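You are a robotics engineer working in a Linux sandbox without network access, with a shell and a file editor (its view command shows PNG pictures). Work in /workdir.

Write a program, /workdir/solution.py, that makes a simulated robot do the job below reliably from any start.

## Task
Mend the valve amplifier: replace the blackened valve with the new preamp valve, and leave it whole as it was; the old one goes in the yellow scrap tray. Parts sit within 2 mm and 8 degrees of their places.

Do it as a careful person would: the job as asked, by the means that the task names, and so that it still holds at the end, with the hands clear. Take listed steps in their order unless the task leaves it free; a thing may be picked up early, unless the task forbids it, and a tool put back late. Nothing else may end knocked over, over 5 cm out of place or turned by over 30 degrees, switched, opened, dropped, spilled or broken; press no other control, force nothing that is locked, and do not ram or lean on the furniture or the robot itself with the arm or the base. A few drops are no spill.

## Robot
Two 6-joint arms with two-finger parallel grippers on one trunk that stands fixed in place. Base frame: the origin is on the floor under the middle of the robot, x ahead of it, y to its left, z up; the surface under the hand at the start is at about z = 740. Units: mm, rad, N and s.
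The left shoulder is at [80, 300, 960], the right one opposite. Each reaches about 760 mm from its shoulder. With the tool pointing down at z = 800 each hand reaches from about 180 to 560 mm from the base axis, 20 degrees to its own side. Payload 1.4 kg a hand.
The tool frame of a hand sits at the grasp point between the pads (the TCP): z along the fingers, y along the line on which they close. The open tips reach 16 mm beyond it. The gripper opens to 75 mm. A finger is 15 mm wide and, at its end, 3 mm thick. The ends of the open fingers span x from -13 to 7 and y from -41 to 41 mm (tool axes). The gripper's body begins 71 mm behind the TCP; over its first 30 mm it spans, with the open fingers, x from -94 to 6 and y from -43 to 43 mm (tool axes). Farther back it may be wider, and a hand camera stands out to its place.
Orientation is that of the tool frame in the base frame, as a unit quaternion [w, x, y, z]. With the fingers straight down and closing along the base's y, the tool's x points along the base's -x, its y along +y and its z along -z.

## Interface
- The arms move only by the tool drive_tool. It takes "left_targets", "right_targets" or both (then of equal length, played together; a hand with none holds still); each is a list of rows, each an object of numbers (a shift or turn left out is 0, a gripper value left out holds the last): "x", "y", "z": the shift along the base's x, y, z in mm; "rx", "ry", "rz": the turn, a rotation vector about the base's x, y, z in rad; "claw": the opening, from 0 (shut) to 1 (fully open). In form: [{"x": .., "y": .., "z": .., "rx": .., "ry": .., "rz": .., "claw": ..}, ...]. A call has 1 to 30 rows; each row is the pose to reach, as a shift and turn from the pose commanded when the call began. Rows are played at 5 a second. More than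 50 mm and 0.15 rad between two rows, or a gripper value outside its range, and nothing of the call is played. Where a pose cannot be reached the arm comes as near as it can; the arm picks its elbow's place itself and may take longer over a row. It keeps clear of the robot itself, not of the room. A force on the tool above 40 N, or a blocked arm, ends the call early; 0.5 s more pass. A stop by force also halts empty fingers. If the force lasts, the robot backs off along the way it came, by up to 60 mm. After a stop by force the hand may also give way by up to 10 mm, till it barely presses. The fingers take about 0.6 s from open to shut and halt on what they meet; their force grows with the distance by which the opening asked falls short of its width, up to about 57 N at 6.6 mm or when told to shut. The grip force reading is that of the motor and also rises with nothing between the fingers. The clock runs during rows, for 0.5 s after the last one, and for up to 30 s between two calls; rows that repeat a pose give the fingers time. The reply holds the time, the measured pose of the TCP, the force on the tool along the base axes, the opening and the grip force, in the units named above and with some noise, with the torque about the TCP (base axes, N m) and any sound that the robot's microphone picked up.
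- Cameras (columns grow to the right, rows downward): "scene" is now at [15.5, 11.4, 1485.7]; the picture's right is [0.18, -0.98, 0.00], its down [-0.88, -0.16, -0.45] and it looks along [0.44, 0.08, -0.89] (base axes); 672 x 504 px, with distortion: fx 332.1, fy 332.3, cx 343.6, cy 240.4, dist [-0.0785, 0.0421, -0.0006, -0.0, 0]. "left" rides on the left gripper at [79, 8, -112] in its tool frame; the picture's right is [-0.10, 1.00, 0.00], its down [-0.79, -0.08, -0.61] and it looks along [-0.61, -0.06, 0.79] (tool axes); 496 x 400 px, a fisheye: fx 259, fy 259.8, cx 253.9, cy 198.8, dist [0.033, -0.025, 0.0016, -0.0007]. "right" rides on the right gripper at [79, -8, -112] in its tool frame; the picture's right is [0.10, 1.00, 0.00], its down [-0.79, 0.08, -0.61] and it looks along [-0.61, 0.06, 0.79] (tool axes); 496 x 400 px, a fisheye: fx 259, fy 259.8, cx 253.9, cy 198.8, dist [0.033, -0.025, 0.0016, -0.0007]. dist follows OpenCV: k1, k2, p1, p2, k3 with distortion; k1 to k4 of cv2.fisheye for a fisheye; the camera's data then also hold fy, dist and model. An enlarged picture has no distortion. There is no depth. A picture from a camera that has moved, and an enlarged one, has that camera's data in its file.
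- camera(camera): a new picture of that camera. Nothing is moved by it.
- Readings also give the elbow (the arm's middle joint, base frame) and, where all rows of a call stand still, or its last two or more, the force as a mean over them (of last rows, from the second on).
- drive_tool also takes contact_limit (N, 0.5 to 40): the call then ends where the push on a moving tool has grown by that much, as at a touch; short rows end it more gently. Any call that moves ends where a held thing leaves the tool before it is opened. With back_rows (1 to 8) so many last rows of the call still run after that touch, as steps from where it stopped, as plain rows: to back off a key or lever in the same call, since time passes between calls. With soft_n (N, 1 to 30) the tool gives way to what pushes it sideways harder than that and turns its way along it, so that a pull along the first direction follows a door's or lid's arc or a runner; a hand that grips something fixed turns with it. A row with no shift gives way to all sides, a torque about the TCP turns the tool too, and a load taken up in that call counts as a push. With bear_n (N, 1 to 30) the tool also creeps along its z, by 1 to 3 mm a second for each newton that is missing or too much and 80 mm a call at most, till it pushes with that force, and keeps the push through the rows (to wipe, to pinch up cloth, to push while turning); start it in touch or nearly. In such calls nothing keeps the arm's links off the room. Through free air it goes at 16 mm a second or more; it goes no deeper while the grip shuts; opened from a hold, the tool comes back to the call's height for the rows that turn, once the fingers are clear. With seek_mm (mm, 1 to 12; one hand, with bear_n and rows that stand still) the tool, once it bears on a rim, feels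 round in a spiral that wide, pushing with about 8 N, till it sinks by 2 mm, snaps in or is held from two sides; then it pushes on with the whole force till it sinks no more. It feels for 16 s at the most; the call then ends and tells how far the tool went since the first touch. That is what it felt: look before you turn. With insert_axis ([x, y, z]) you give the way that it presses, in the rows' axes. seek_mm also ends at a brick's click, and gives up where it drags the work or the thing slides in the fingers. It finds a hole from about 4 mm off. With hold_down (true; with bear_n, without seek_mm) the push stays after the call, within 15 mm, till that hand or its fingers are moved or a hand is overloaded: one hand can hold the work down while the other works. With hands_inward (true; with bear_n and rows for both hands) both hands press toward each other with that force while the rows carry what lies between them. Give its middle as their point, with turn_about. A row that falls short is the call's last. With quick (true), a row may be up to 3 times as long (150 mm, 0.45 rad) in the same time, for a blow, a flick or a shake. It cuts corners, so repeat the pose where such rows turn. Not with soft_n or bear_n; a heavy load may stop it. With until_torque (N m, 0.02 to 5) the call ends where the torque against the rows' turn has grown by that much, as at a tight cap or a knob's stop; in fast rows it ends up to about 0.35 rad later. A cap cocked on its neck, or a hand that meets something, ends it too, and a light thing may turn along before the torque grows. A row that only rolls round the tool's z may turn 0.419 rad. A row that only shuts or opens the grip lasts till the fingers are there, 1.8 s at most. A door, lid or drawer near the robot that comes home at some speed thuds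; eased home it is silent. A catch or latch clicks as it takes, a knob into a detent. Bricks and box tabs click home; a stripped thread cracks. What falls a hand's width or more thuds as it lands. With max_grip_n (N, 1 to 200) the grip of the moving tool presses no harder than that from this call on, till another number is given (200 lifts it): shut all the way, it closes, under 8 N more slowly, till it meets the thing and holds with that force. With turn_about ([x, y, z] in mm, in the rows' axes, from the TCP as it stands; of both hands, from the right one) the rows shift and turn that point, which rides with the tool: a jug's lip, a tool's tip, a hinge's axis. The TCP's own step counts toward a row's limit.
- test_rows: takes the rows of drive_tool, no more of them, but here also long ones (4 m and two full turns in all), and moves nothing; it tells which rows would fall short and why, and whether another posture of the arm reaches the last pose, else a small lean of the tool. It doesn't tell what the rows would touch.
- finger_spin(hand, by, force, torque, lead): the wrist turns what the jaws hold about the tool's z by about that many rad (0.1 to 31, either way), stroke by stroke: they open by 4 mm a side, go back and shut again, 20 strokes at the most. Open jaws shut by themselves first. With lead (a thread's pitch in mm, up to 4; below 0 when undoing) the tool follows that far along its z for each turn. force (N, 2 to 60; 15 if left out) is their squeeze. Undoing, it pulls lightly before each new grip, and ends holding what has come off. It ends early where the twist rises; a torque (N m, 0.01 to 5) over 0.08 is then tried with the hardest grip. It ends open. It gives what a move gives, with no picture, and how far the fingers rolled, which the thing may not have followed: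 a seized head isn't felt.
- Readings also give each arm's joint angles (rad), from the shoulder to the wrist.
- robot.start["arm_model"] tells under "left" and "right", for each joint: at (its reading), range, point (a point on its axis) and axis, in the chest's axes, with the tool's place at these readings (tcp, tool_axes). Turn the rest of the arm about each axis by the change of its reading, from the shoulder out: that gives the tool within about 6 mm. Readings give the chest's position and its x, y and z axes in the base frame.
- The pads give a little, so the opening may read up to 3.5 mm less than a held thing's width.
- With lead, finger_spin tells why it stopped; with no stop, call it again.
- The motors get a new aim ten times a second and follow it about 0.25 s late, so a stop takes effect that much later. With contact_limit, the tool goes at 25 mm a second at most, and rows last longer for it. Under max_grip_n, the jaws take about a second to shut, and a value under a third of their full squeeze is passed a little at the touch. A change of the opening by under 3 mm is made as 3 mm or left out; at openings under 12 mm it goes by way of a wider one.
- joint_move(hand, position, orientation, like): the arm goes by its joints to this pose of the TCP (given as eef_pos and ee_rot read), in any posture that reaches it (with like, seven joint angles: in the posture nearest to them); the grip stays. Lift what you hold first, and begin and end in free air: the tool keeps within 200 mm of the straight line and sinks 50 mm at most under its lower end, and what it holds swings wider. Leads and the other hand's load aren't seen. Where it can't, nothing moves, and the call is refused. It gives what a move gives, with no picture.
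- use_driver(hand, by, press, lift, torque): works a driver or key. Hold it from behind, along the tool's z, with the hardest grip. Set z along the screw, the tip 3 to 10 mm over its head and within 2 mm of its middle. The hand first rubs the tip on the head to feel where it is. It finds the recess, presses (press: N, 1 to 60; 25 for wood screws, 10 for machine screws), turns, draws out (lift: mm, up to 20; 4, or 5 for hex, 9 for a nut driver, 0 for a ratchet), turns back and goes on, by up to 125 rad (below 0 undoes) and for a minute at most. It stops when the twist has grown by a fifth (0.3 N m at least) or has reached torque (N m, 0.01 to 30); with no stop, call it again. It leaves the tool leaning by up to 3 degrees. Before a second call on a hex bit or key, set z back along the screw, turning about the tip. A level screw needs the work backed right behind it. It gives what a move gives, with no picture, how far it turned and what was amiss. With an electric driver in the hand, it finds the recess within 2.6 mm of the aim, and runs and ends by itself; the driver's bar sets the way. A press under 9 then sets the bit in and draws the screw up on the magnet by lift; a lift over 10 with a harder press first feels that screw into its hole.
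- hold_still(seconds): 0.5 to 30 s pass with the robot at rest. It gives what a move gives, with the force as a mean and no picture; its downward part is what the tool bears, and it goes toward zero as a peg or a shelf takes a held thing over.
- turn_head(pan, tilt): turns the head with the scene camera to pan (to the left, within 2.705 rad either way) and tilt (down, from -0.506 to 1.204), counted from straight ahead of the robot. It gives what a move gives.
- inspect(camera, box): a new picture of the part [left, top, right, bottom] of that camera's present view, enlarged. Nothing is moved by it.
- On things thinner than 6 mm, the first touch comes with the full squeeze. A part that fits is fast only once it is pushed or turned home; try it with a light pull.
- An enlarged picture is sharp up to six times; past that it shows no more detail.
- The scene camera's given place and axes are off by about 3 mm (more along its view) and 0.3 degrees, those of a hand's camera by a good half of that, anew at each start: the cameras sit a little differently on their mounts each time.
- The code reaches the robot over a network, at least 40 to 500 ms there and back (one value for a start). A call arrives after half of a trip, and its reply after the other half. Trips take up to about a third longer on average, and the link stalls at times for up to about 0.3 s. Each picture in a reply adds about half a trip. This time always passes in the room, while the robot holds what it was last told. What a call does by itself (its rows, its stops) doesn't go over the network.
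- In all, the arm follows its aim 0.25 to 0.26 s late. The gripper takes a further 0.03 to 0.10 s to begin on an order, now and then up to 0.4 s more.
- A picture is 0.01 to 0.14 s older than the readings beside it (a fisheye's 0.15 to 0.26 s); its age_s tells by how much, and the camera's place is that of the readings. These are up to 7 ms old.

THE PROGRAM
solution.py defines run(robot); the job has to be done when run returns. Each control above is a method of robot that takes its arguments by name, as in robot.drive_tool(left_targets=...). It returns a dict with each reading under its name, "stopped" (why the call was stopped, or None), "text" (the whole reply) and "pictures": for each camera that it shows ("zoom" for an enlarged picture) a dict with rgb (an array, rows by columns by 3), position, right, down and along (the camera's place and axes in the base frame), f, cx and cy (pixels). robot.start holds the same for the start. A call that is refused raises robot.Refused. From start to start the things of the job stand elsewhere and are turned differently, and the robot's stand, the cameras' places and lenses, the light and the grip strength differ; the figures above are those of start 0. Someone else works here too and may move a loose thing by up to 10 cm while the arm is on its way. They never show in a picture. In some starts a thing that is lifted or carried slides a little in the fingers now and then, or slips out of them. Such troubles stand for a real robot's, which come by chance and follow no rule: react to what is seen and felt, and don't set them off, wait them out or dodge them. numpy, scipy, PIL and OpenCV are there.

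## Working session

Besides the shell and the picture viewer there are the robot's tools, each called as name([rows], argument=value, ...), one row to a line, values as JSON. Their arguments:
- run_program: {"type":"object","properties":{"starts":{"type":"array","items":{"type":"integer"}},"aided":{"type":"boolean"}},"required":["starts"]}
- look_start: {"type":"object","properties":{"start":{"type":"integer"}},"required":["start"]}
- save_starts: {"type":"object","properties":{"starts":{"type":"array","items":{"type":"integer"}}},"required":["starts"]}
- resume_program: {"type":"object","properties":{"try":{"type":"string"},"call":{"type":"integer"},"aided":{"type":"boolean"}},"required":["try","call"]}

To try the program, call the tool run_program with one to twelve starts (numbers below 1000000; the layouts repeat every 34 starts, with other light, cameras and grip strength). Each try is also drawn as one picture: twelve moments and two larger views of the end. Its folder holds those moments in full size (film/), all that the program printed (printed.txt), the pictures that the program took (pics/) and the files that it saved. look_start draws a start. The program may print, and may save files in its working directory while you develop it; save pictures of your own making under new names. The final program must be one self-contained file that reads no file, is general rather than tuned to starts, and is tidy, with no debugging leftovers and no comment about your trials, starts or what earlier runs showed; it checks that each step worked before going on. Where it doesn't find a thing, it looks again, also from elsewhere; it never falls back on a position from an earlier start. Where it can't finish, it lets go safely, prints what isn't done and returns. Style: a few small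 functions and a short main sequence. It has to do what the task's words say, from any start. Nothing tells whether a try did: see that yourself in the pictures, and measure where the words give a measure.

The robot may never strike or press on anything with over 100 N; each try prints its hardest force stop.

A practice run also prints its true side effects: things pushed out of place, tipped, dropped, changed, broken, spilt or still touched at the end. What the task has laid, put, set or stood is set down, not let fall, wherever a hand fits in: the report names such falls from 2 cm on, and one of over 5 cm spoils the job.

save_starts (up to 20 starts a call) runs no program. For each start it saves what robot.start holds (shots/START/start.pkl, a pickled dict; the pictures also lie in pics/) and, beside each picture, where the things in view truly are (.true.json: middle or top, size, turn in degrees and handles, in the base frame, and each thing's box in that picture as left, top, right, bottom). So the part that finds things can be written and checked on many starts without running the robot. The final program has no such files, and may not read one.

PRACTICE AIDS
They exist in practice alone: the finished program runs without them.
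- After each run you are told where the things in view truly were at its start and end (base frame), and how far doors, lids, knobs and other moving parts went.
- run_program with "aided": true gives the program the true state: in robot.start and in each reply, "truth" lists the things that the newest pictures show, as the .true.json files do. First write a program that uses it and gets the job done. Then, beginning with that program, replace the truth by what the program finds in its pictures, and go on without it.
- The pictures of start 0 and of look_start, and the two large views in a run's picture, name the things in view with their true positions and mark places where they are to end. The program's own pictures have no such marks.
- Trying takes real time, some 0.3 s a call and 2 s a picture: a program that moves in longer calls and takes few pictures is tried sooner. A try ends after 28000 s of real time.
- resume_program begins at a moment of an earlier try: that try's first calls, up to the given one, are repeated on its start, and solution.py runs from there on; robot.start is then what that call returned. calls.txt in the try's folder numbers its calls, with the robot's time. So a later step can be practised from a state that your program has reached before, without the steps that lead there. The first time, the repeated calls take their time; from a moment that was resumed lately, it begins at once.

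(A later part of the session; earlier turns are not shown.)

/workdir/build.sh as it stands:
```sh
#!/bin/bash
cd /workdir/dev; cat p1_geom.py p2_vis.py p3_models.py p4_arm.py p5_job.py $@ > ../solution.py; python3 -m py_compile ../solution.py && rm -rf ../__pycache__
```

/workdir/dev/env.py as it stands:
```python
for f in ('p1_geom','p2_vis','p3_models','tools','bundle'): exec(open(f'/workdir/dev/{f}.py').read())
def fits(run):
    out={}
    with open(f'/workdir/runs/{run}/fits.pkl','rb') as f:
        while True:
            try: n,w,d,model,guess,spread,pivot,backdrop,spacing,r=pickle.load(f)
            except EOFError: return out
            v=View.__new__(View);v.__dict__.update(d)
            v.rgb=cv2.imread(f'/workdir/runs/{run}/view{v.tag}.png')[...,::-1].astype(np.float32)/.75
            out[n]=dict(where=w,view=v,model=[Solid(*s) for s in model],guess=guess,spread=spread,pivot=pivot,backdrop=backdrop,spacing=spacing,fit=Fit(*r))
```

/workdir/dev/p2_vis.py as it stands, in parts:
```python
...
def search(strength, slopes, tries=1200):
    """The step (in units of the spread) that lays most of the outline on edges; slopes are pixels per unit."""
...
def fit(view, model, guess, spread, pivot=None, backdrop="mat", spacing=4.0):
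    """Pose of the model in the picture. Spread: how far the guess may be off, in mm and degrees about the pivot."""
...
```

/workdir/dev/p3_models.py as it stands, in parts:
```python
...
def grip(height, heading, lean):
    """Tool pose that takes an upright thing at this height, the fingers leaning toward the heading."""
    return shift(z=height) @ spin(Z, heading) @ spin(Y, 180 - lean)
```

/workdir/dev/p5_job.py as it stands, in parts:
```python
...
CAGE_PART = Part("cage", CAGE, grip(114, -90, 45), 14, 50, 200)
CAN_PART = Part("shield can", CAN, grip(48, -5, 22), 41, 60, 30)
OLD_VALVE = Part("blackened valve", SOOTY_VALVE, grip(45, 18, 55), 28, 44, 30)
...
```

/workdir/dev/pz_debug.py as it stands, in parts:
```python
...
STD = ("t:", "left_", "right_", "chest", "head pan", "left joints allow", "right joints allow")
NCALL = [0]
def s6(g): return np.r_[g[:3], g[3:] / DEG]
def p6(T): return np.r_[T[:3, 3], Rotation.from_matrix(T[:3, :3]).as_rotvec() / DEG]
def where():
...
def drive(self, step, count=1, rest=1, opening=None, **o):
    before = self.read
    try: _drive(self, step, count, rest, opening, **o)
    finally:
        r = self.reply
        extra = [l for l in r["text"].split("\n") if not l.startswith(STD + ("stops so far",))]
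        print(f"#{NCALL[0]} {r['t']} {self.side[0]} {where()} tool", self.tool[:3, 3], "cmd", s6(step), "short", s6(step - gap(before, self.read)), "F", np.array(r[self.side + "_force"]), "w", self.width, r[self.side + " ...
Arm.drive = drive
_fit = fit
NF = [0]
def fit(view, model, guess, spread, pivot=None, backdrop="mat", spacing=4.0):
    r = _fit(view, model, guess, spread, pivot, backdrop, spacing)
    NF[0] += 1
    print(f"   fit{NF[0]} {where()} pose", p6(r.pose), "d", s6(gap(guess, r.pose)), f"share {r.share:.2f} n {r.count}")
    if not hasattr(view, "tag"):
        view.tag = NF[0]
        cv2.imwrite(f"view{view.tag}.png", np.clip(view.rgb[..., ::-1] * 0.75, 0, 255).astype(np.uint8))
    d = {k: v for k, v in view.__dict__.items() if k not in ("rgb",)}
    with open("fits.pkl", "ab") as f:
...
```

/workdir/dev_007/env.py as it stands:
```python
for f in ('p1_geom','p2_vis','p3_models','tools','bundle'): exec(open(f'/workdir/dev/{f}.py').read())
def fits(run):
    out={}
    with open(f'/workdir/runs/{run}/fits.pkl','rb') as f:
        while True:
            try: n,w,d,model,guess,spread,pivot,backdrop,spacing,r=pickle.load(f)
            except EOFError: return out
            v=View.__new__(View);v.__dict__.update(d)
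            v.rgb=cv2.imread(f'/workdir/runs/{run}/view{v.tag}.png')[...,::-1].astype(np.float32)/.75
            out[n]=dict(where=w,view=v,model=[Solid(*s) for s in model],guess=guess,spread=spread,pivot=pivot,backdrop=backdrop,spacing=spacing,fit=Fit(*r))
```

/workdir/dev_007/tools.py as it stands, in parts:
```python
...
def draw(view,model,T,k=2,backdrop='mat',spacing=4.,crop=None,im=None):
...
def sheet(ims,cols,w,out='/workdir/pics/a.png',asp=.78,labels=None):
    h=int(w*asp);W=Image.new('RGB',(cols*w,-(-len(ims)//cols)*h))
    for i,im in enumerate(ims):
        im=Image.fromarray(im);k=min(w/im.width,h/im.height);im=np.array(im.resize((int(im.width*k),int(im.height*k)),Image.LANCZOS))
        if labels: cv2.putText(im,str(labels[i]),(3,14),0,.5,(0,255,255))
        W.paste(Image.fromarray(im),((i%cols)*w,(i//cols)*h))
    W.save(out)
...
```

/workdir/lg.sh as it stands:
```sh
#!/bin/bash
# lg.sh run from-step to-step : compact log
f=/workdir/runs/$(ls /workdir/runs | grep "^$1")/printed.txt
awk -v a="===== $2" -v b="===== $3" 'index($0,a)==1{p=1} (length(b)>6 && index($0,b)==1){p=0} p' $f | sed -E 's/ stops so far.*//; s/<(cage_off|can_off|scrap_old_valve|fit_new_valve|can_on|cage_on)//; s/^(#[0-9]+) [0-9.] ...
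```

View /workdir/runs/014_start0/film.png

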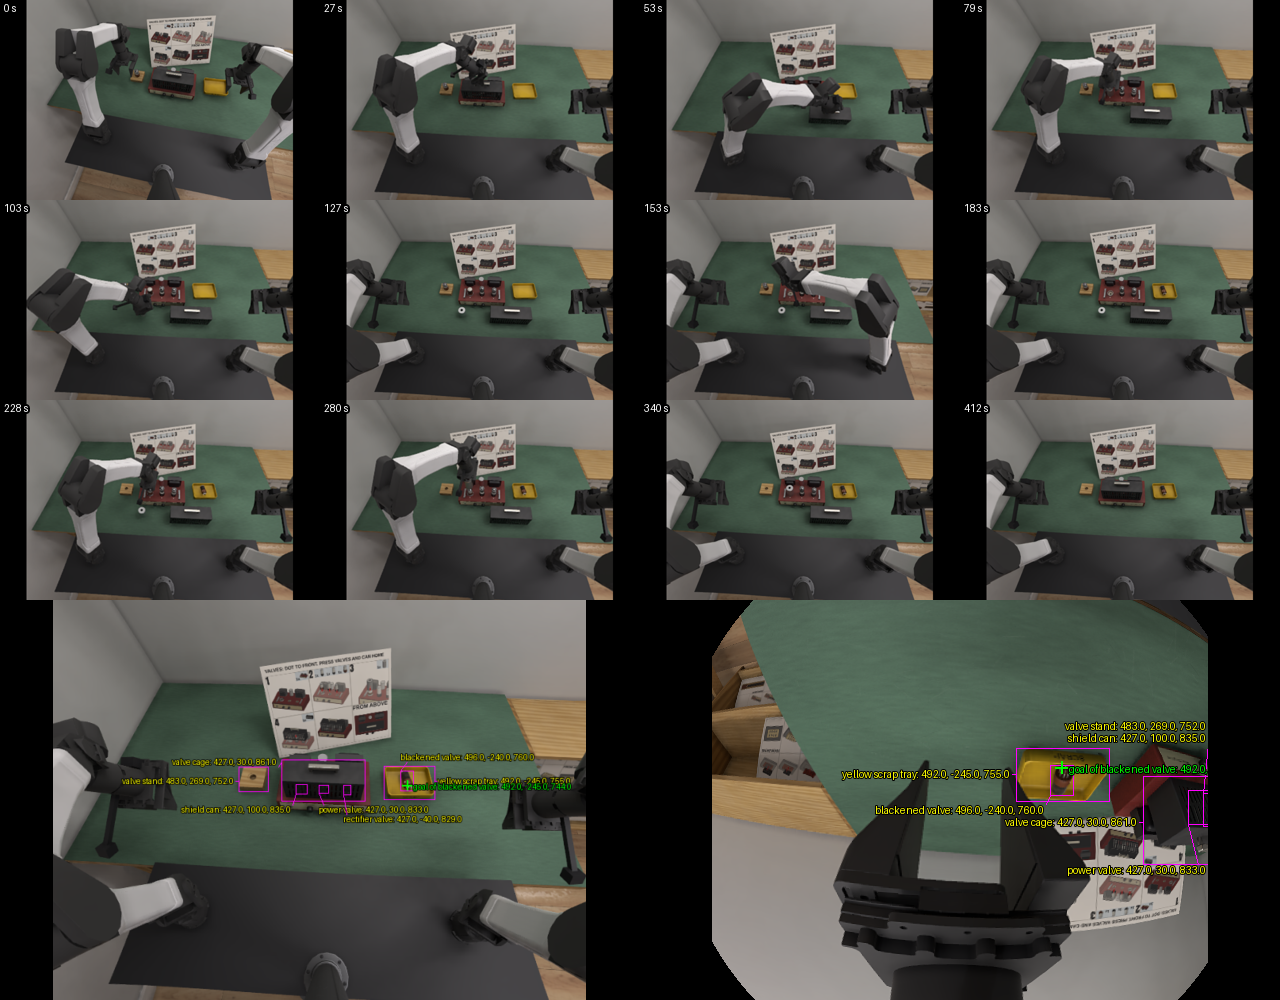

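```bash
cd /workdir && ./lg.sh 014_start12 can_off | cut -c1-230 | tail -42; ./lg.sh 014_start3 cage_on | cut -c1-200 | tail -22;  ./lg.sh 014_start9 cage_on | cut -c1-200 | tail -18
```

```text
#41 l move<lift<take_off [383.3 101.8 865.7] cmd [-1. 0.2 10.5] short [-1.2 0.5 0.] F [0. 0.4 -2.5] w 40.5 26.4
#42 l move<lift<take_off [382.1 102.8 878.4] cmd [-1.2 0.5 14.] short [0. -0.5 1.3] F [1.5 0.4 -2.2] w 40.5 27.0
#43 l move<lift<take_off [380.2 100.2 925.6] cmd [0. -0.5 46.3] short [1.9 2.1 -0.9] F [0.5 -0.2 -3. ] w 39.7 29.9
#44 l move<travel [270.6 139.7 925.9] cmd [-112.5 39.2 -2.7] short [-2.9 -0.3 -3.] F [2.5 -1.3 1.6] w 39.7 29.7
#45 l move<travel [264.8 140.9 887.5] cmd [-2.9 -0.3 -38.2] short [2.9 -1.5 0.2] F [-0.2 0.9 1.7] w 39.7 30.3
 truth shield [263, 131, 844] -74 23
 fit12 anchor [381.6 30.1 805. -0.4 -0.5 -0.1] d [0.6 -0.4 2.1 -0.4 -0.5 -0.3] share 0.70 n 179
#47 l move<set_down [267.8 141.2 832.3] cmd [3.4 -0.7 -54.6] short [-0.1 -1.8 0.4] F [0. -0.2 0.7] w 39.7 29.7
#48 l move<settle<set_down [272.7 122.3 813.4] cmd [-0.1 -1.8 -26.6] short [-5. 17.1 -7.7] F [-1.2 -2.3 11.1] w 39.7 29.4
#49 l move<settle<set_down [271.3 123.8 809.6] cmd [-5. 17.1 -7.7] short [-3.6 15.6 -3.9] F [-3.4 -2.8 19.9] w 39.7 29.6
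TROUBLE the left hand does not get where it should
#50 l move<rise [263.9 151.8 936.8] cmd [0. 0. 140.4] short [7.4 -28. 13.2] F [0.1 -0.1 -2.4] w 39.7 29.3
===== can_off after call 50
#51 l move<travel [267. 143.8 924.7] cmd [3.8 -12.4 -13.9] short [0.7 -4.4 -1.8] F [0.5 -0.1 1.6] w 39.7 29.5
#52 l move<travel [268.1 139.6 887.5] cmd [0.7 -4.4 -37.] short [-0.4 -0.2 0.2] F [-0.5 0.4 1.3] w 39.7 29.9
 truth shield [262, 141, 848] -74 3
 fit13 anchor [381.4 33.2 803.6 -0. 0.3 0.3] d [0.4 2.7 0.7 -0. 0.3 0.1] share 0.80 n 192
#54 l move<set_down [266.3 137.8 832.2] cmd [0.4 2.4 -53.5] short [1.4 1.6 0.5] F [-0.3 0.8 2.1] w 39.7 30.0
#55 l move<settle<set_down [266.6 138.5 810. ] cmd [1.4 1.6 -26.5] short [1.1 0.9 -4.3] F [-2.5 2.7 21.3] w 39.7 30.4
#56 l move<settle<set_down [266.7 134.6 806.5] cmd [1.1 0.9 -4.3] short [1. 4.8 -0.8] F [-4.4 3.2 27. ] w 39.7 30.2
#57 l move<settle<set_down [267.1 134.6 807.5] cmd [1. 4.8 -0.8] short [0.6 4.8 -1.8] F [-4.3 4.4 23.8] w 39.7 29.7
#58 l move<settle<set_down [266.8 135.4 806.4] cmd [0.6 4.8 -1.8] short [0.9 4. -0.7] F [-4. 2.8 28.8] w 39.7 29.8
#59 l move<settle<set_down [267.4 135.8 806.2] cmd [0.9 4. -0.7] short [0.3 3.6 -0.5] F [-4.5 0.6 26.7] w 39.7 30.2
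#60 l lower<set_down [266. 136.9 804.2] cmd [0.1 1.5 -3.] short [1.5 0.4 -1.] F [-5.9 3.4 36.1] w 39.7 30.1
TROUBLE something is under the shield can
#61 l move<rise [272.5 152. 939.5] cmd [0. 0. 145.8] short [-6.5 -15.1 10.5] F [0.2 0.3 -2.4] w 39.7 30.3
===== can_off after call 61
#62 l move<travel [267.9 143.3 925.4] cmd [-4.8 -12.6 -16.6] short [-0.2 -3.9 -2.5] F [0. 0.5 1.6] w 39.7 30.7
#63 l move<travel [267.6 138.9 888.2] cmd [-0.2 -3.9 -37.7] short [0.1 0.5 -0.5] F [-0.4 1.1 1.7] w 39.7 30.3
 truth shield [262, 149, 855] -74 15
 fit14 anchor [380.9 28.3 802.4 0. -0.4 0.3] d [-0.1 -2.2 -0.5 0. -0.4 0.1] share 0.72 n 178
#65 l move<set_down [267.1 140.2 832.1] cmd [-0.7 -1.8 -56.7] short [0.6 -0.8 0.6] F [1. 1. 2.3] w 39.7 29.9
#66 l move<settle<set_down [266.8 134.1 809.1] cmd [0.6 -0.8 -26.4] short [0.9 5.3 -3.4] F [-2.3 0.5 15.1] w 40.1 31.6
#67 l move<settle<set_down [268.8 130.3 807.4] cmd [0.9 5.3 -3.4] short [-1.1 9.1 -1.7] F [-2.7 -0.8 15.2] w 39.9 30.9
#68 l move<settle<set_down [268.8 130.7 807.3] cmd [-1.1 9.1 -1.7] short [-1.1 8.7 -1.6] F [-1. -3.4 12.8] w 39.9 30.2
#69 l move<settle<set_down [268.4 131.7 806.8] cmd [-1.1 8.7 -1.6] short [-0.7 7.7 -1.1] F [-3.2 -4.5 10.7] w 39.9 30.8
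#70 l move<settle<set_down [269.4 135.3 806.5] cmd [-0.7 7.7 -1.1] short [-1.7 4.1 -0.8] F [-1.1 -6.1 14. ] w 39.7 30.6
#71 l move<settle<set_down [269.1 135.7 806. ] cmd [-1.7 4.1 -0.8] short [-1.4 3.7 -0.3] F [-3.1 -5.4 17.9] w 39.7 30.0
#72 l lower<set_down [267.4 137.5 803.6] cmd [-0.5 1.5 -3.] short [1.2 -0.3 -0.6] F [-4.5 -5.3 21.4] w 39.7 30.4
TROUBLE something is under the shield can
#73 l move<rise [263.6 171.9 939.2] cmd [0. 0. 146.4] short [3.8 -34.4 10.8] F [-0.5 0.9 -2.2] w 39.7 30.0
 
 fit53 anchor<see<take [378.1 41.2 804.2 1.6 -0.7 0.8] d [3.9 14.1 0.9 1.6 -0.7 0.8] share 0.59 n 10
 fit54 see<take [239.3 -152. 752.4 -2.5 -0.6 0.2] d [-0.8 0.1 0.3 0. -0.5 0. ] share 0.89 n 166
#197 l move<lift [241.4 -147.4 868.3] cmd [0. 0. 8.] short [-0.1 -0.7 6.] F [-0.7 -1. -5.9] w 13.8 59.8
#198 l move<lift [240.4 -147.1 881.3] cmd [-0.1 -0.7 14.] short [0.9 -1. 1.] F [0.7 0.3 0.4] w 13.3 59.7
#199 l move<lift [238.4 -144.7 892.6] cmd [0.9 -1. 15.] short [2.9 -3.4 3.7] F [-0.5 0.1 -6. ] w 13.3 59.8
#200 l move<lift [242.1 -149.3 925.9] cmd [2.9 -3.4 33.7] short [-0.8 1.2 0.4] F [1.9 -2.8 -6. ] w 13.3 60.3
#201 l move [244.7 -32.9 1024. ] cmd [0.4 115.4 96.3] short [-2.2 -1. -1.8] F [-1.1 -1.3 -6.8] w 13.3 60.5
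#202 l move [378.5 25.5 1025.4] cmd [132.8 58.8 -1.8] short [-1. 0.4 -3.2] F [-5.5 2.2 -7.2] w 13.3 60.2
 truth cage [379, 33, 946] 0 3
 fit55 see_load [363.1 23.9 907.5 -1. 4.9 0.8] d [-13.3 -2.3 -3.9 -0.8 5.4 0.5] share 0.45 n 80
TROUBLE the cage is not to be seen where it was looked for
===== cage_on after call 203
#204 l move [377.3 25.7 1023.1] cmd [-1. 0.4 -3.2] short [0.2 0.2 -0.9] F [-4.7 2.4 -6.3] w 13.3 59.9
 truth cage [377, 34, 945] 0 3
 fit56 see_load [362. 24.9 905.3 -1.8 3.8 -0.6] d [-12.1 -2.5 -3.9 -2. 3.7 -0.2] share 0.48 n 83
TROUBLE the cage is not to be seen where it was looked for
===== cage_on after call 205
#206 l move [376.5 25.8 1022.4] cmd [0.2 0.2 -0.9] short [1. 0.1 -0.2] F [1.2 -0.4 -2.2] w 13.3 59.6
 truth cage [377, 34, 944] 0 3
 fit57 see_load [360.4 25.6 905.5 -0.4 5.6 0.2] d [-12.5 -2.1 -3. -0.7 5.4 0.7] share 0.45 n 80
TROUBLE the cage is not to be seen where it was looked for
 
#201 l move<lift [288.5 -221.4 874.9] cmd [1. -6.3 20.6] short [2.8 -6.4 5.4] F [3.7 -6.7 -4. ] w 13.9 57.5
#202 l move<lift [294.2 -229. 909.7] cmd [2.8 -6.4 35.4] short [-2.9 1.2 0.6] F [0. -0.4 -8.4] w 13.9 57.1
#203 l move [292.1 -84.1 1020.8] cmd [-3.5 146.6 106.5] short [-1.4 1.7 -4.6] F [0.6 -1.1 -4.2] w 13.9 57.2
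#204 l move [424.9 -22.6 1019. ] cmd [133.7 61.6 -4.6] short [0.9 0.1 -2.8] F [-7.3 2.9 -7.4] w 13.9 57.0
 truth cage [430, -67, 967] 1 1
 fit55 see_load [427.9 -24.4 904.8 -0.5 -2.5 0.3] d [2.7 -4.1 1.3 -0.3 -2.2 0.1] share 0.39 n 67
TROUBLE the cage is not to be seen where it was looked for
===== cage_on after call 205
#206 l move [425. -22.2 1016.9] cmd [0.9 0.1 -2.8] short [0.8 -0.3 -0.7] F [-4.8 2.2 -6.6] w 13.9 57.0
 truth cage [429, -68, 965] 0 0
 fit56 see_load [426.7 -25. 901.8 -0.4 -1.9 -0.1] d [2.2 -5.1 0.4 -0.3 -2. -0. ] share 0.38 n 65
TROUBLE the cage is not to be seen where it was looked for
===== cage_on after call 207
#208 l move [427. -23.8 1016.3] cmd [0.8 -0.3 -0.7] short [-1.2 1.3 -0.1] F [-6.3 2.5 -7. ] w 13.9 57.0
 truth cage [431, -69, 964] 0 0
 fit57 see_load [429.8 -27. 899.1 -0.1 -0.8 0. ] d [3.2 -5.2 -1.7 0.2 -0.9 0.2] share 0.40 n 68
TROUBLE the cage is not to be seen where it was looked for
 
```

View /workdir/runs/014_start12/film.png

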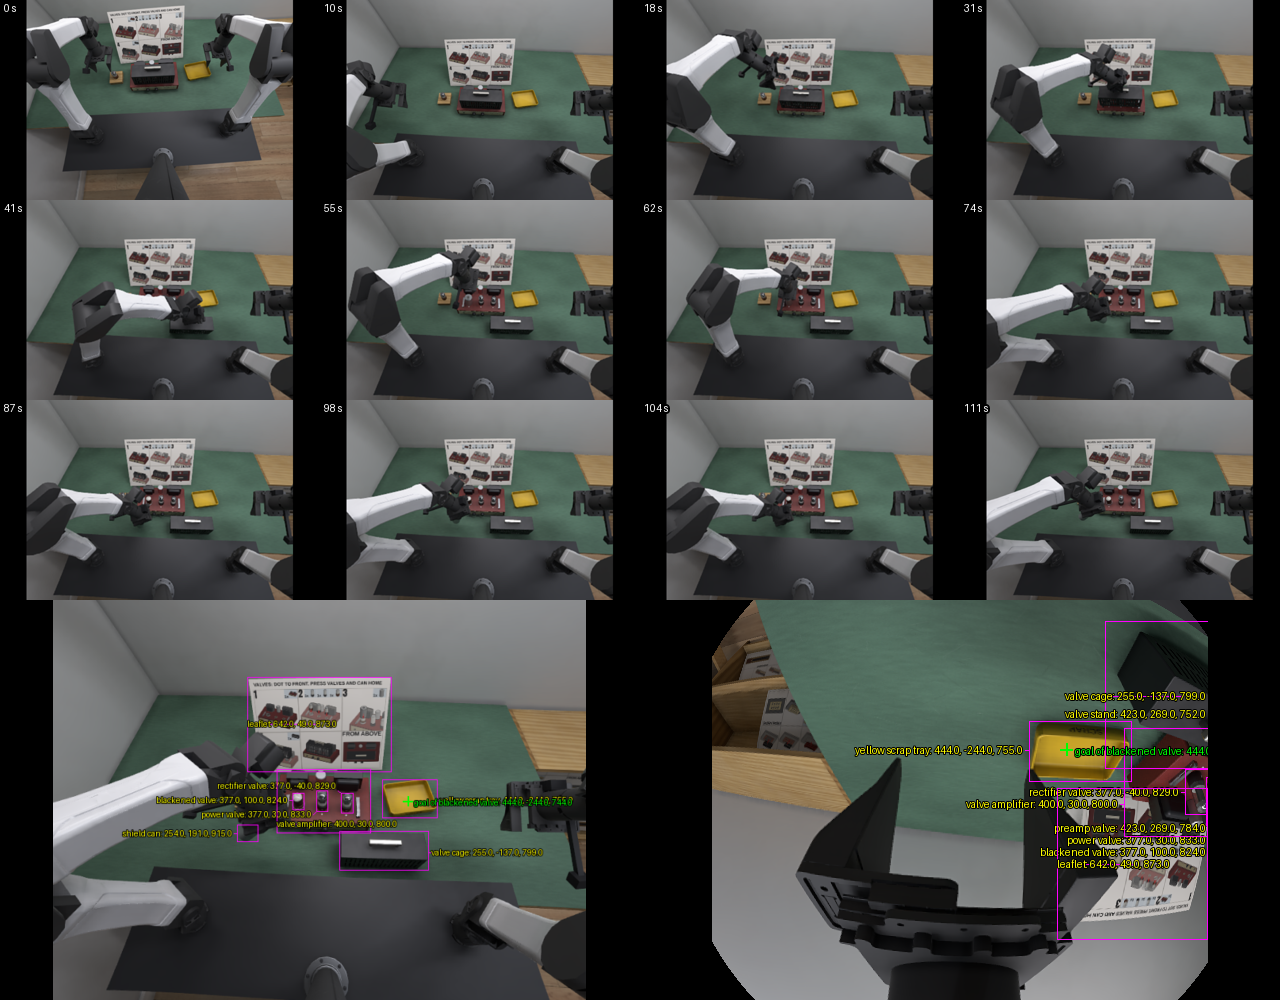

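```bash
cd /workdir && ./lg.sh 014_start9 cage_on | cut -c1-200 | head -34;  ./lg.sh 014_start3 cage_on | cut -c1-200 | head -28; ./lg.sh 014_start12 cage_off can_off | cut -c1-200 | tail -18
```

```text
===== cage_on after call 186
#187 l move<rise<travel<park [430.3 50.6 951.1] cmd [0. 0. 43.2] short [-0.4 0.1 -1.1] F [0.1 -0.2 -1.3] w 60.2 0.1
#188 l move<travel<park [268. 422.8 950.9] cmd [-160.3 369.4 -1.1] short [2. -2.8 -0.9] F [-1.5 -1.4 -1.6] w 60.2 0.0
 truth shield [427, 50, 835] -2 0
 fit46 find [286.4 -193.2 733.7 0. 0. 1.1] d [-3.9 1.6 0. 0. 0. 1.1] share 0.82 n 186
 fit47 find [286.3 -193.2 733.9 0. 0. 1.2] d [0.9 1.7 0.2 0. 0. -6.8] share 0.82 n 186
 fit48 find [286.4 -193.2 733.8 0. 0. 1. ] d [-4. -3.3 0.2 0. 0. 9.1] share 0.82 n 186
#190 l move<travel<take [288.4 -195.7 959. ] cmd [18.4 -616.1 4.8] short [-2. 2.4 -3.3] F [-3.4 4.6 -1. ] w 50.0 0.1
#191 l move<travel<take [285.2 -189.2 907.6] cmd [-2. 2.4 -51.3] short [1.2 -4.1 0.1] F [-1.1 0.5 2.5] w 50.0 0.2
 truth cage [290, -246, 799] 1 0
 fit49 anchor<see<take [428.2 -24. 796.7 -0.5 -0.5 -0.7] d [2.7 -4. 1.1 -0.5 -0.5 -0.6] share 0.93 n 25
 fit50 see<take [293.8 -224.4 735.7 0.5 -1.4 0.3] d [7.4 -31.1 2. 0.5 -1.4 -0.8] share 0.97 n 199
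#193 l move<settle<take [289.5 -226.1 873.5] cmd [5.9 -36.2 -32.9] short [1.6 0.7 1.2] F [-3. 4.7 -0.1] w 50.0 0.2
 truth cage [292, -275, 799] 1 0
 fit51 anchor<see<take [425.5 -19.9 795.7 0. 0. -0. ] d [0. 0. 0. 0. 0. 0.] share 0.00 n 0
 fit52 see<take [292.8 -223.7 735.6 0.7 -1.4 0. ] d [-1.1 0.6 -0.1 0.2 -0. -0.2] share 0.68 n 135
#195 l move<settle<take [289.8 -225.9 851. ] cmd [0.5 1. -23.9] short [0.2 0.8 -1.4] F [0.5 0.9 1.5] w 50.0 0.0
#196 l move<settle<take [290.3 -225.5 849.5] cmd [0.2 0.8 -1.4] short [-0.3 0.4 0.1] F [-0.1 1.4 1. ] w 50.0 0.1
#197 l set_opening<take [291.3 -227.8 850.3] cmd [0. 0. 0.] short [-1. 2.3 -0.8] F [-1. 2.5 2.2] w 13.9 57.2
 truth cage [293, -275, 799] 1 0
 fit53 anchor<see<take [425.5 -19.9 795.7 0. 0. -0. ] d [0. 0. 0. 0. 0. 0.] share 0.00 n 0
 fit54 see<take [292.8 -223.5 734.9 0.8 -0.9 -0. ] d [0. 0.2 -0.7 0.1 0.5 -0. ] share 0.66 n 122
#199 l move<lift [291.5 -227.5 852.1] cmd [0. 0. 8.] short [-0.2 -0.3 6.2] F [-1. 0.5 -3.4] w 13.9 57.5
#200 l move<lift [290.3 -221.5 859.7] cmd [-0.2 -0.3 14.2] short [1. -6.3 6.6] F [0.2 -0.5 -6.6] w 13.9 56.9
#201 l move<lift [288.5 -221.4 874.9] cmd [1. -6.3 20.6] short [2.8 -6.4 5.4] F [3.7 -6.7 -4. ] w 13.9 57.5
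#202 l move<lift [294.2 -229. 909.7] cmd [2.8 -6.4 35.4] short [-2.9 1.2 0.6] F [0. -0.4 -8.4] w 13.9 57.1
#203 l move [292.1 -84.1 1020.8] cmd [-3.5 146.6 106.5] short [-1.4 1.7 -4.6] F [0.6 -1.1 -4.2] w 13.9 57.2
#204 l move [424.9 -22.6 1019. ] cmd [133.7 61.6 -4.6] short [0.9 0.1 -2.8] F [-7.3 2.9 -7.4] w 13.9 57.0
 truth cage [430, -67, 967] 1 1
 fit55 see_load [427.9 -24.4 904.8 -0.5 -2.5 0.3] d [2.7 -4.1 1.3 -0.3 -2.2 0.1] share 0.39 n 67
TROUBLE the cage is not to be seen where it was looked for
===== cage_on after call 205
#206 l move [425. -22.2 1016.9] cmd [0.9 0.1 -2.8] short [0.8 -0.3 -0.7] F [-4.8 2.2 -6.6] w 13.9 57.0
 truth cage [429, -68, 965] 0 0
===== cage_on after call 183
#184 l move<rise<travel<park [375.7 97.2 950.5] cmd [0. 0. 33.] short [0.5 0.8 -0.5] F [0.1 0.2 -1.5] w 60.3 0.0
#185 l move<travel<park [271. 424.4 951.4] cmd [-105.7 322.8 -0.5] short [-1. -4.4 -1.4] F [-2.3 -1.8 -2.5] w 60.3 0.0
 truth shield [377, 100, 835] -3 0
 fit46 find [252. -139. 743.3 0. 0. 1. ] d [-2.1 -1.3 2. 0. 0. 1. ] share 0.79 n 180
 fit47 find [252. -139.1 743.2 0. 0. 1. ] d [-2. 3.6 1.9 0. 0. -6.9] share 0.79 n 180
 fit48 find [252. -138.9 743.4 0. 0. 0.9] d [-2.1 -6.2 2.1 0. 0. 9. ] share 0.79 n 180
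#187 l move<rise<travel<take [270.4 424.5 962.1] cmd [0. 0. 11.9] short [0.6 -0.1 1.2] F [0.2 -0.2 -2.1] w 60.3 0.1
#188 l move<travel<take [254. -141.8 966.7] cmd [-18.4 -563.5 1.2] short [-2. 2.8 -3.4] F [-1.6 3.9 -1.1] w 50.1 0.0
#189 l move<travel<take [249.2 -136.3 916.1] cmd [-2. 2.8 -49.4] short [2.8 -2.7 1.2] F [0. 0.2 1.5] w 50.1 0.2
 fit49 anchor<see<take [373. 9.9 801.1 -3. 0.5 -1. ] d [-1.3 -17.3 -2.2 -3. 0.5 -0.9] share 0.85 n 34
 fit50 see<take [243.1 -152.7 752.4 -2.5 -1.5 0.1] d [-8.9 -13.7 9.1 -2.5 -1.6 -0.9] share 0.86 n 171
#191 l move<settle<take [239. -148.9 892. ] cmd [-9.1 -11.4 -24.8] short [1.1 1.2 -0.7] F [0. 1.1 1.7] w 50.1 0.0
 fit51 anchor<see<take [374.3 15.2 808.7 -1.6 0. -0.2] d [-0. -12. 5.4 -1.6 0. -0.1] share 0.73 n 22
 fit52 see<take [240.1 -152.1 752.1 -2.6 -0.1 0.2] d [-3.1 0.6 -0.2 -0.1 1.4 0.1] share 0.95 n 190
#193 l move<settle<take [240.5 -145.8 864.5] cmd [0.8 2. -26.] short [-0.7 -1.1 1.5] F [-1.2 2. 0.1] w 50.1 0.1
#194 l move<settle<take [240.7 -146.9 866.1] cmd [-0.7 -1.1 1.5] short [-0.9 -0. -0.1] F [-0.1 1.3 2.1] w 50.1 0.1
#195 l set_opening<take [241.3 -148.1 866.3] cmd [0. 0. 0.] short [-0.6 1.2 -0.2] F [0.3 1.4 1.3] w 13.8 59.9
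 truth cage [254, -138, 799] 0 0
 fit53 anchor<see<take [378.1 41.2 804.2 1.6 -0.7 0.8] d [3.9 14.1 0.9 1.6 -0.7 0.8] share 0.59 n 10
 fit54 see<take [239.3 -152. 752.4 -2.5 -0.6 0.2] d [-0.8 0.1 0.3 0. -0.5 0. ] share 0.89 n 166
#197 l move<lift [241.4 -147.4 868.3] cmd [0. 0. 8.] short [-0.1 -0.7 6.] F [-0.7 -1. -5.9] w 13.8 59.8
#198 l move<lift [240.4 -147.1 881.3] cmd [-0.1 -0.7 14.] short [0.9 -1. 1.] F [0.7 0.3 0.4] w 13.3 59.7
#199 l move<lift [238.4 -144.7 892.6] cmd [0.9 -1. 15.] short [2.9 -3.4 3.7] F [-0.5 0.1 -6. ] w 13.3 59.8
#200 l move<lift [242.1 -149.3 925.9] cmd [2.9 -3.4 33.7] short [-0.8 1.2 0.4] F [1.9 -2.8 -6. ] w 13.3 60.3
#201 l move [244.7 -32.9 1024. ] cmd [0.4 115.4 96.3] short [-2.2 -1. -1.8] F [-1.1 -1.3 -6.8] w 13.3 60.5
#202 l move [378.5 25.5 1025.4] cmd [132.8 58.8 -1.8] short [-1. 0.4 -3.2] F [-5.5 2.2 -7.2] w 13.3 60.2
 truth cage [379, 33, 946] 0 3
 fit7 anchor<take<take_off [381.4 30.7 802.9 -0.1 0.2 0.1] d [0.4 0.2 0. -0.1 0.2 -0.1] share 0.73 n 135
#15 l move<settle<take<take_off [380.5 30.4 918.1] cmd [0.4 0.1 -24.7] short [0.4 0.1 -1.2] F [-0.6 0. 2.2] w 50.0 0.0
#16 l set_opening<take<take_off [381.4 29.7 917.3] cmd [0. 0. 0.] short [-0.9 0.7 0.8] F [-1. 0.3 1.2] w 13.9 57.6
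 fit8 anchor<take<take_off [379.7 30. 802.6 -0. 0.4 0.1] d [-1.3 -0.5 -0.3 -0. 0.4 -0.1] share 0.74 n 130
#18 l move<lift<take_off [381.9 30.3 921.6] cmd [0. -0. 8.] short [-0.1 -0.2 4.] F [-2.3 -0.4 -6.1] w 13.9 58.3
#19 l move<lift<take_off [381. 33.2 929.7] cmd [-0.1 -0.2 12.] short [0.8 -3.1 3.9] F [-0.4 -0.4 -7.4] w 13.9 58.2
#20 l move<lift<take_off [382.3 30.6 948. ] cmd [0.8 -3.1 17.9] short [-0.5 -0.5 -0.4] F [5.1 -2.1 -3. ] w 13.9 57.6
#21 l move<lift<take_off [381.7 31.6 1015.3] cmd [-0.5 -0.5 69.6] short [0.1 -1.5 2.3] F [1. -0.1 -6.5] w 13.9 58.1
#22 l move [243.6 -29.7 1016.7] cmd [-134.7 -62. 2.3] short [3.4 -0.7 0.9] F [2.7 -4. -2.7] w 13.9 57.7
#23 l move<set_down [247.3 -135.7 902.3] cmd [3.8 -110.7 -116.1] short [0.1 -4.7 -1.7] F [-1.2 1.4 -2.4] w 13.9 58.1
#24 l move<settle<set_down [248.3 -141.2 873.8] cmd [0.1 -4.7 -28.7] short [-0.9 0.8 -0.2] F [0.2 0.9 -2.8] w 13.9 57.8
#25 l lower<set_down [248.4 -140.7 871.2] cmd [-0.4 0.3 -3.] short [-0.5 -0.2 -0.4] F [0.4 0.7 -0.8] w 13.9 57.7
#26 l lower<set_down [247.8 -140.5 867.7] cmd [-0.4 0.1 -3.] short [0.2 -0.1 0.5] F [0.5 0.8 -2. ] w 13.9 57.7
#27 l lower<set_down [249.3 -140.9 864.9] cmd [-0.2 0.1 -3.] short [-1.7 0.5 -0.2] F [-1.3 1.2 -1.7] w 13.9 58.5
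#28 l lower<set_down [248.4 -141.8 863.8] cmd [-0.8 0.2 -3.] short [0.1 1.1 -1.9] F [0.4 1.1 4. ] w 13.9 58.3
#29 l lower<set_down [248. -142.6 863.4] cmd [-0.4 0.6 -3.] short [-0. 1.4 -2.6] F [0.1 2. 4.6] w 13.9 57.7
#30 l set_opening<let_go<set_down [249.5 -147.2 866.3] cmd [0. 0. 0.] short [-1.5 4.6 -2.9] F [-1.6 2.8 1.1] w 49.8 0.1
#31 l move<let_go<set_down [251.3 -149.2 934.6] cmd [0. 0. 70.] short [-1.8 2. 1.7] F [-0.1 -0.4 -2.3] w 49.8 0.1
```

```bash
cd /workdir && cat > dev/t1.py <<'E'
exec(open('/workdir/dev/env.py').read())
ims=[]
for run,ns in (('014_start9',(54,55)),('014_start3',(54,55)),('014_start12',(12,14))):
    F=fits(run)
    for n in ns: ims.append(draw(F[n]['view'],F[n]['model'],F[n]['fit'].pose,2,F[n]['backdrop'],F[n]['spacing']))
sheet(ims,3,560)
E
python3 dev/t1.py
```

```text
(no output)
```

View /workdir/pics/a.png

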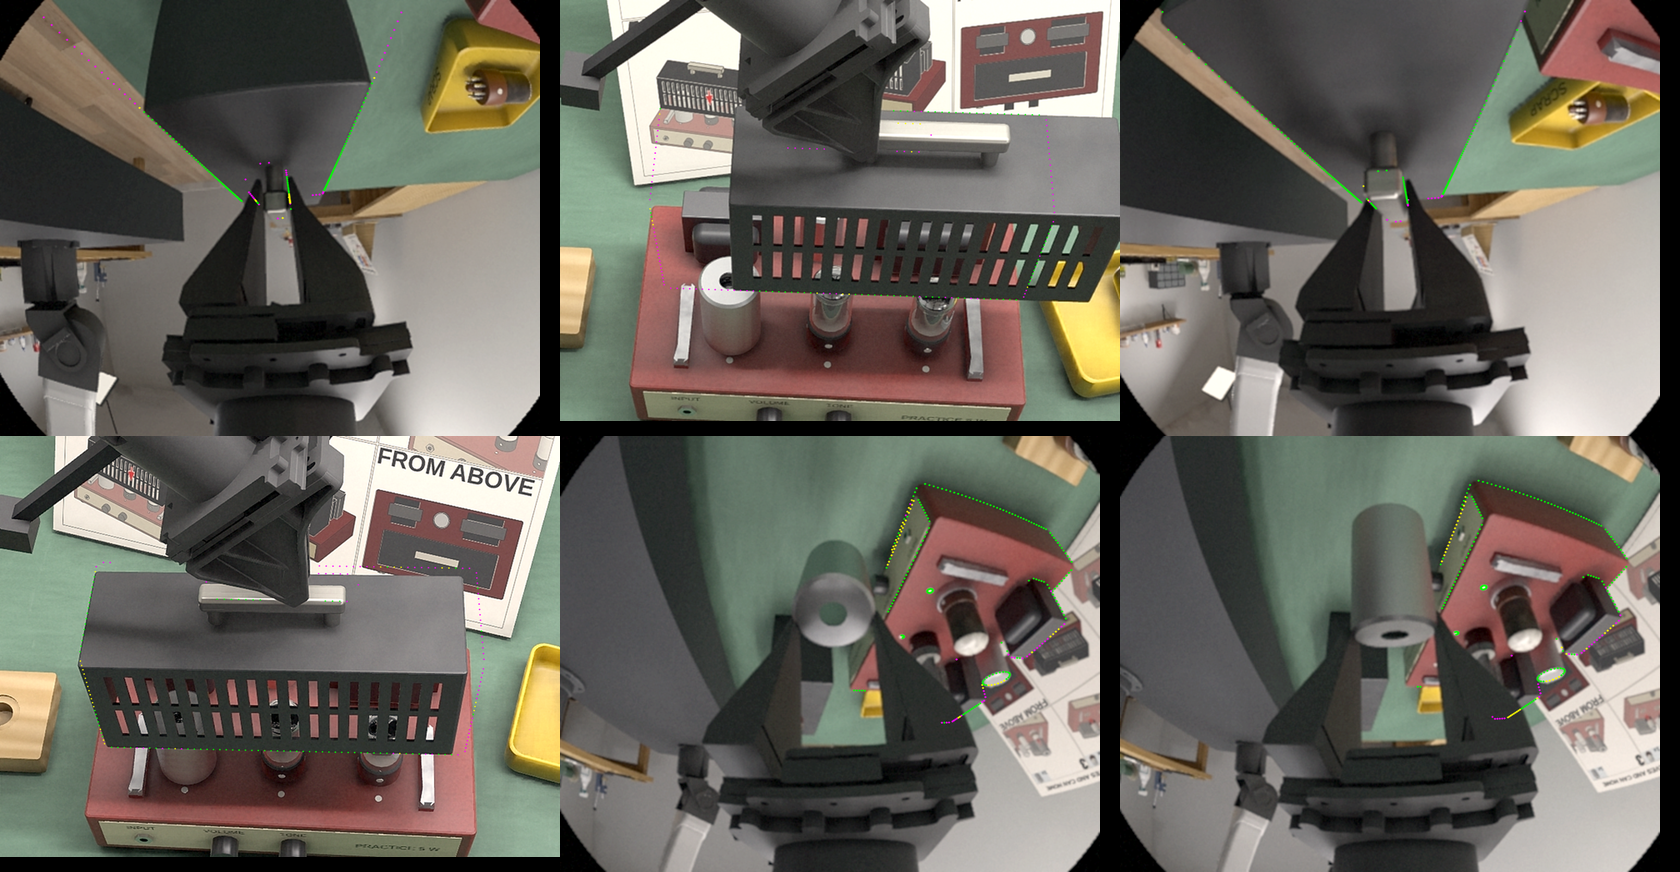

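```bash
cd /workdir && cat > dev/scan.py <<'E'
import re,sys,glob
for f in sorted(glob.glob(f'/workdir/runs/{sys.argv[1]}*/printed.txt'),key=lambda f:int(re.search(r'start(\d+)',f)[1])):
    print('---',f.split('/')[-2]); last={}
    for l in open(f):
        m=re.match(r'#(\d+) ([\d.]+) (\w) (\S+) .* w ([\d.]+) ([\d.]+)',l)
        if m:
            w,g=float(m[5]),float(m[6]); a=m[3]
            if g>15 and a in last and last[a][1]>15 and abs(w-last[a][0])>.45: print('  width',m[1],m[4],last[a][0],'->',w)
            last[a]=(w,g)
        m=re.match(r'\s+fit(\d+) (see_load\S*) pose .* d \[(.*)\] share ([\d.]+)',l)
        if m:
            d=[float(x) for x in m[3].split()]
            if max(map(abs,d[:3]))>3.5 or max(map(abs,d[3:]))>3 or float(m[4])<.65: print('  ',m[1],m[2],d,m[4])
E
python3 dev/scan.py 014; ./lg.sh 013_start2 cage_off | grep -E "lift|set_open" | cut -c1-150 >/dev/null; grep -E "#2[1-4] " runs/013_start2/printed.txt | cut -c1-60; grep -E "#(1[89]|2[0-3]) " runs/013_start6/printed.txt | cut -c1-60;  grep -E "#(39|4[0-5]) " runs/014_start12/printed.txt | cut -c1-60
```

```text
--- 014_start0
   32 see_load<fit_new_valve [2.7, -0.6, -1.5, -0.3, -0.3, -0.6] 0.64
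   34 see_load<seat<fit_new_valve [-0.0, -0.2, -0.1, -0.0, 0.1, -0.0] 0.63
   55 see_load<cage_on [0.4, -6.6, -2.9, -0.3, -0.8, 0.0] 0.74
--- 014_start1
   43 see_load<can_on [-0.2, 1.5, -0.3, 0.0, 0.1, 0.0] 0.60
   55 see_load<cage_on [2.0, -3.9, -1.9, -0.0, 0.2, -0.1] 0.77
--- 014_start3
  width 48 move<travel<can_off 40.7 -> 40.2
  width 198 move<lift<cage_on 13.8 -> 13.3
   55 see_load<cage_on [-13.3, -2.3, -3.9, -0.8, 5.4, 0.5] 0.45
   56 see_load<cage_on [-12.1, -2.5, -3.9, -2.0, 3.7, -0.2] 0.48
   57 see_load<cage_on [-12.5, -2.1, -3.0, -0.7, 5.4, 0.7] 0.45
--- 014_start4
--- 014_start5
   48 see_load<can_on [-0.6, -1.5, -0.4, -0.0, 0.0, -0.0] 0.62
   52 see_load<seat<can_on [-3.3, 1.1, 0.6, 0.6, 3.9, 0.0] 0.77
   62 see_load<cage_on [-1.6, 5.5, -4.7, 0.9, 1.1, -0.3] 0.72
--- 014_start7
  width 45 move<lift<take_off<can_off 40.8 -> 40.0
   32 see_load<fit_new_valve [4.0, -0.2, -0.7, -1.2, -1.5, -0.2] 0.68
   57 see_load<cage_on [-1.6, -0.1, 0.9, 0.1, -0.8, 0.2] 0.63
--- 014_start8
  width 46 move<lift<take_off<can_off 41.1 -> 40.5
   62 see_load<cage_on [-4.7, -3.2, -0.5, 0.9, 1.3, -0.5] 0.82
--- 014_start9
   55 see_load<cage_on [2.7, -4.1, 1.3, -0.3, -2.2, 0.1] 0.39
   56 see_load<cage_on [2.2, -5.1, 0.4, -0.3, -2.0, -0.0] 0.38
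   57 see_load<cage_on [3.2, -5.2, -1.7, 0.2, -0.9, 0.2] 0.40
--- 014_start10
  width 46 move<lift<take_off<can_off 40.7 -> 40.2
   45 see_load<can_on [0.0, 0.9, -0.1, -0.0, 0.0, 0.0] 0.62
   57 see_load<cage_on [-7.1, 4.0, 5.0, 1.2, 1.0, -0.4] 0.70
--- 014_start11
  width 45 move<lift<take_off<can_off 40.7 -> 40.2
   32 see_load<fit_new_valve [2.9, -1.7, -1.1, 0.1, -1.4, -1.4] 0.61
   43 see_load<can_on [-1.1, -0.0, 0.3, 0.4, -0.2, -0.0] 0.63
--- 014_start12
  width 43 move<lift<take_off<can_off 40.5 -> 39.7
--- 014_start13
   55 see_load<cage_on [11.5, -3.6, -3.4, -1.0, -2.5, 0.9] 0.69
#21 33.5 l move<lift<take_off<cage_off tool [474.1  32.  914
#22 35.3 l move<lift<take_off<cage_off tool [472.5  33.2 923
#23 37.2 l move<lift<take_off<cage_off tool [475.9  32.8 937
#24 40.4 l move<lift<take_off<cage_off tool [ 476.6   28.6 1
#18 26.2 l move<lift<take_off<cage_off tool [377.  -20.2 921
#19 27.7 l move<lift<take_off<cage_off tool [375.5 -18.3 931
#20 29.5 l move<lift<take_off<cage_off tool [376.4 -17.8 945
#21 31.8 l move<lift<take_off<cage_off tool [ 378.4  -20.5 1
#22 34.6 l move<cage_off tool [ 238.4  -78.  1016.6] cmd [-1
#23 36.3 l move<set_down<cage_off tool [ 244.3 -135.8  973.8
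#40 63.0 l move<lift<take_off<can_off tool [383.1 102.1 855.
#41 64.5 l move<lift<take_off<can_off tool [383.3 101.8 865.
#42 66.1 l move<lift<take_off<can_off tool [382.1 102.8 878.
#43 68.4 l move<lift<take_off<can_off tool [380.2 100.2 925.
#44 72.1 l move<travel<can_off tool [270.6 139.7 925.9] cmd 
#45 73.5 l move<travel<can_off tool [264.8 140.9 887.5] cmd 
```

```bash
cd /workdir && python3 - <<'E'
s=open('dev/pz_debug.py').read()
s=s.replace('''*(["STOPPED", r["stopped"]] if r["stopped"] else []))
''','''*(["STOPPED", r["stopped"]] if r["stopped"] else []))
        if self.part:
            key = self.part.name.split()[0].replace("new", "preamp")
            for t in r.get("truth", []):
                if key in t["name"] and "centre" in t:
                    rel = np.r_[np.array(t["centre"]) - self.read[:3, 3]]
                    rel = np.r_[self.read[:3, :3].T @ rel, t["tilt"]]
                    old = REL.get(self.side)
                    if old is None or np.abs(rel - old).max() > 4: print("      inhand", key, rel, "" if old is None else "SLID")
                    REL[self.side] = rel
        else: REL.pop(self.side, None)
''')
s=s.replace("NCALL = [0]\n","NCALL = [0]\nREL = {}\n")
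open('dev/pz_debug.py','w').write(s)
s=open('dev/p5_job.py').read()
s=s.replace("grip(48, -5, 22)","grip(36, -5, 22)")
open('dev/p5_job.py','w').write(s)
E
./build.sh pz_debug.py
```

```text
(no output)
```

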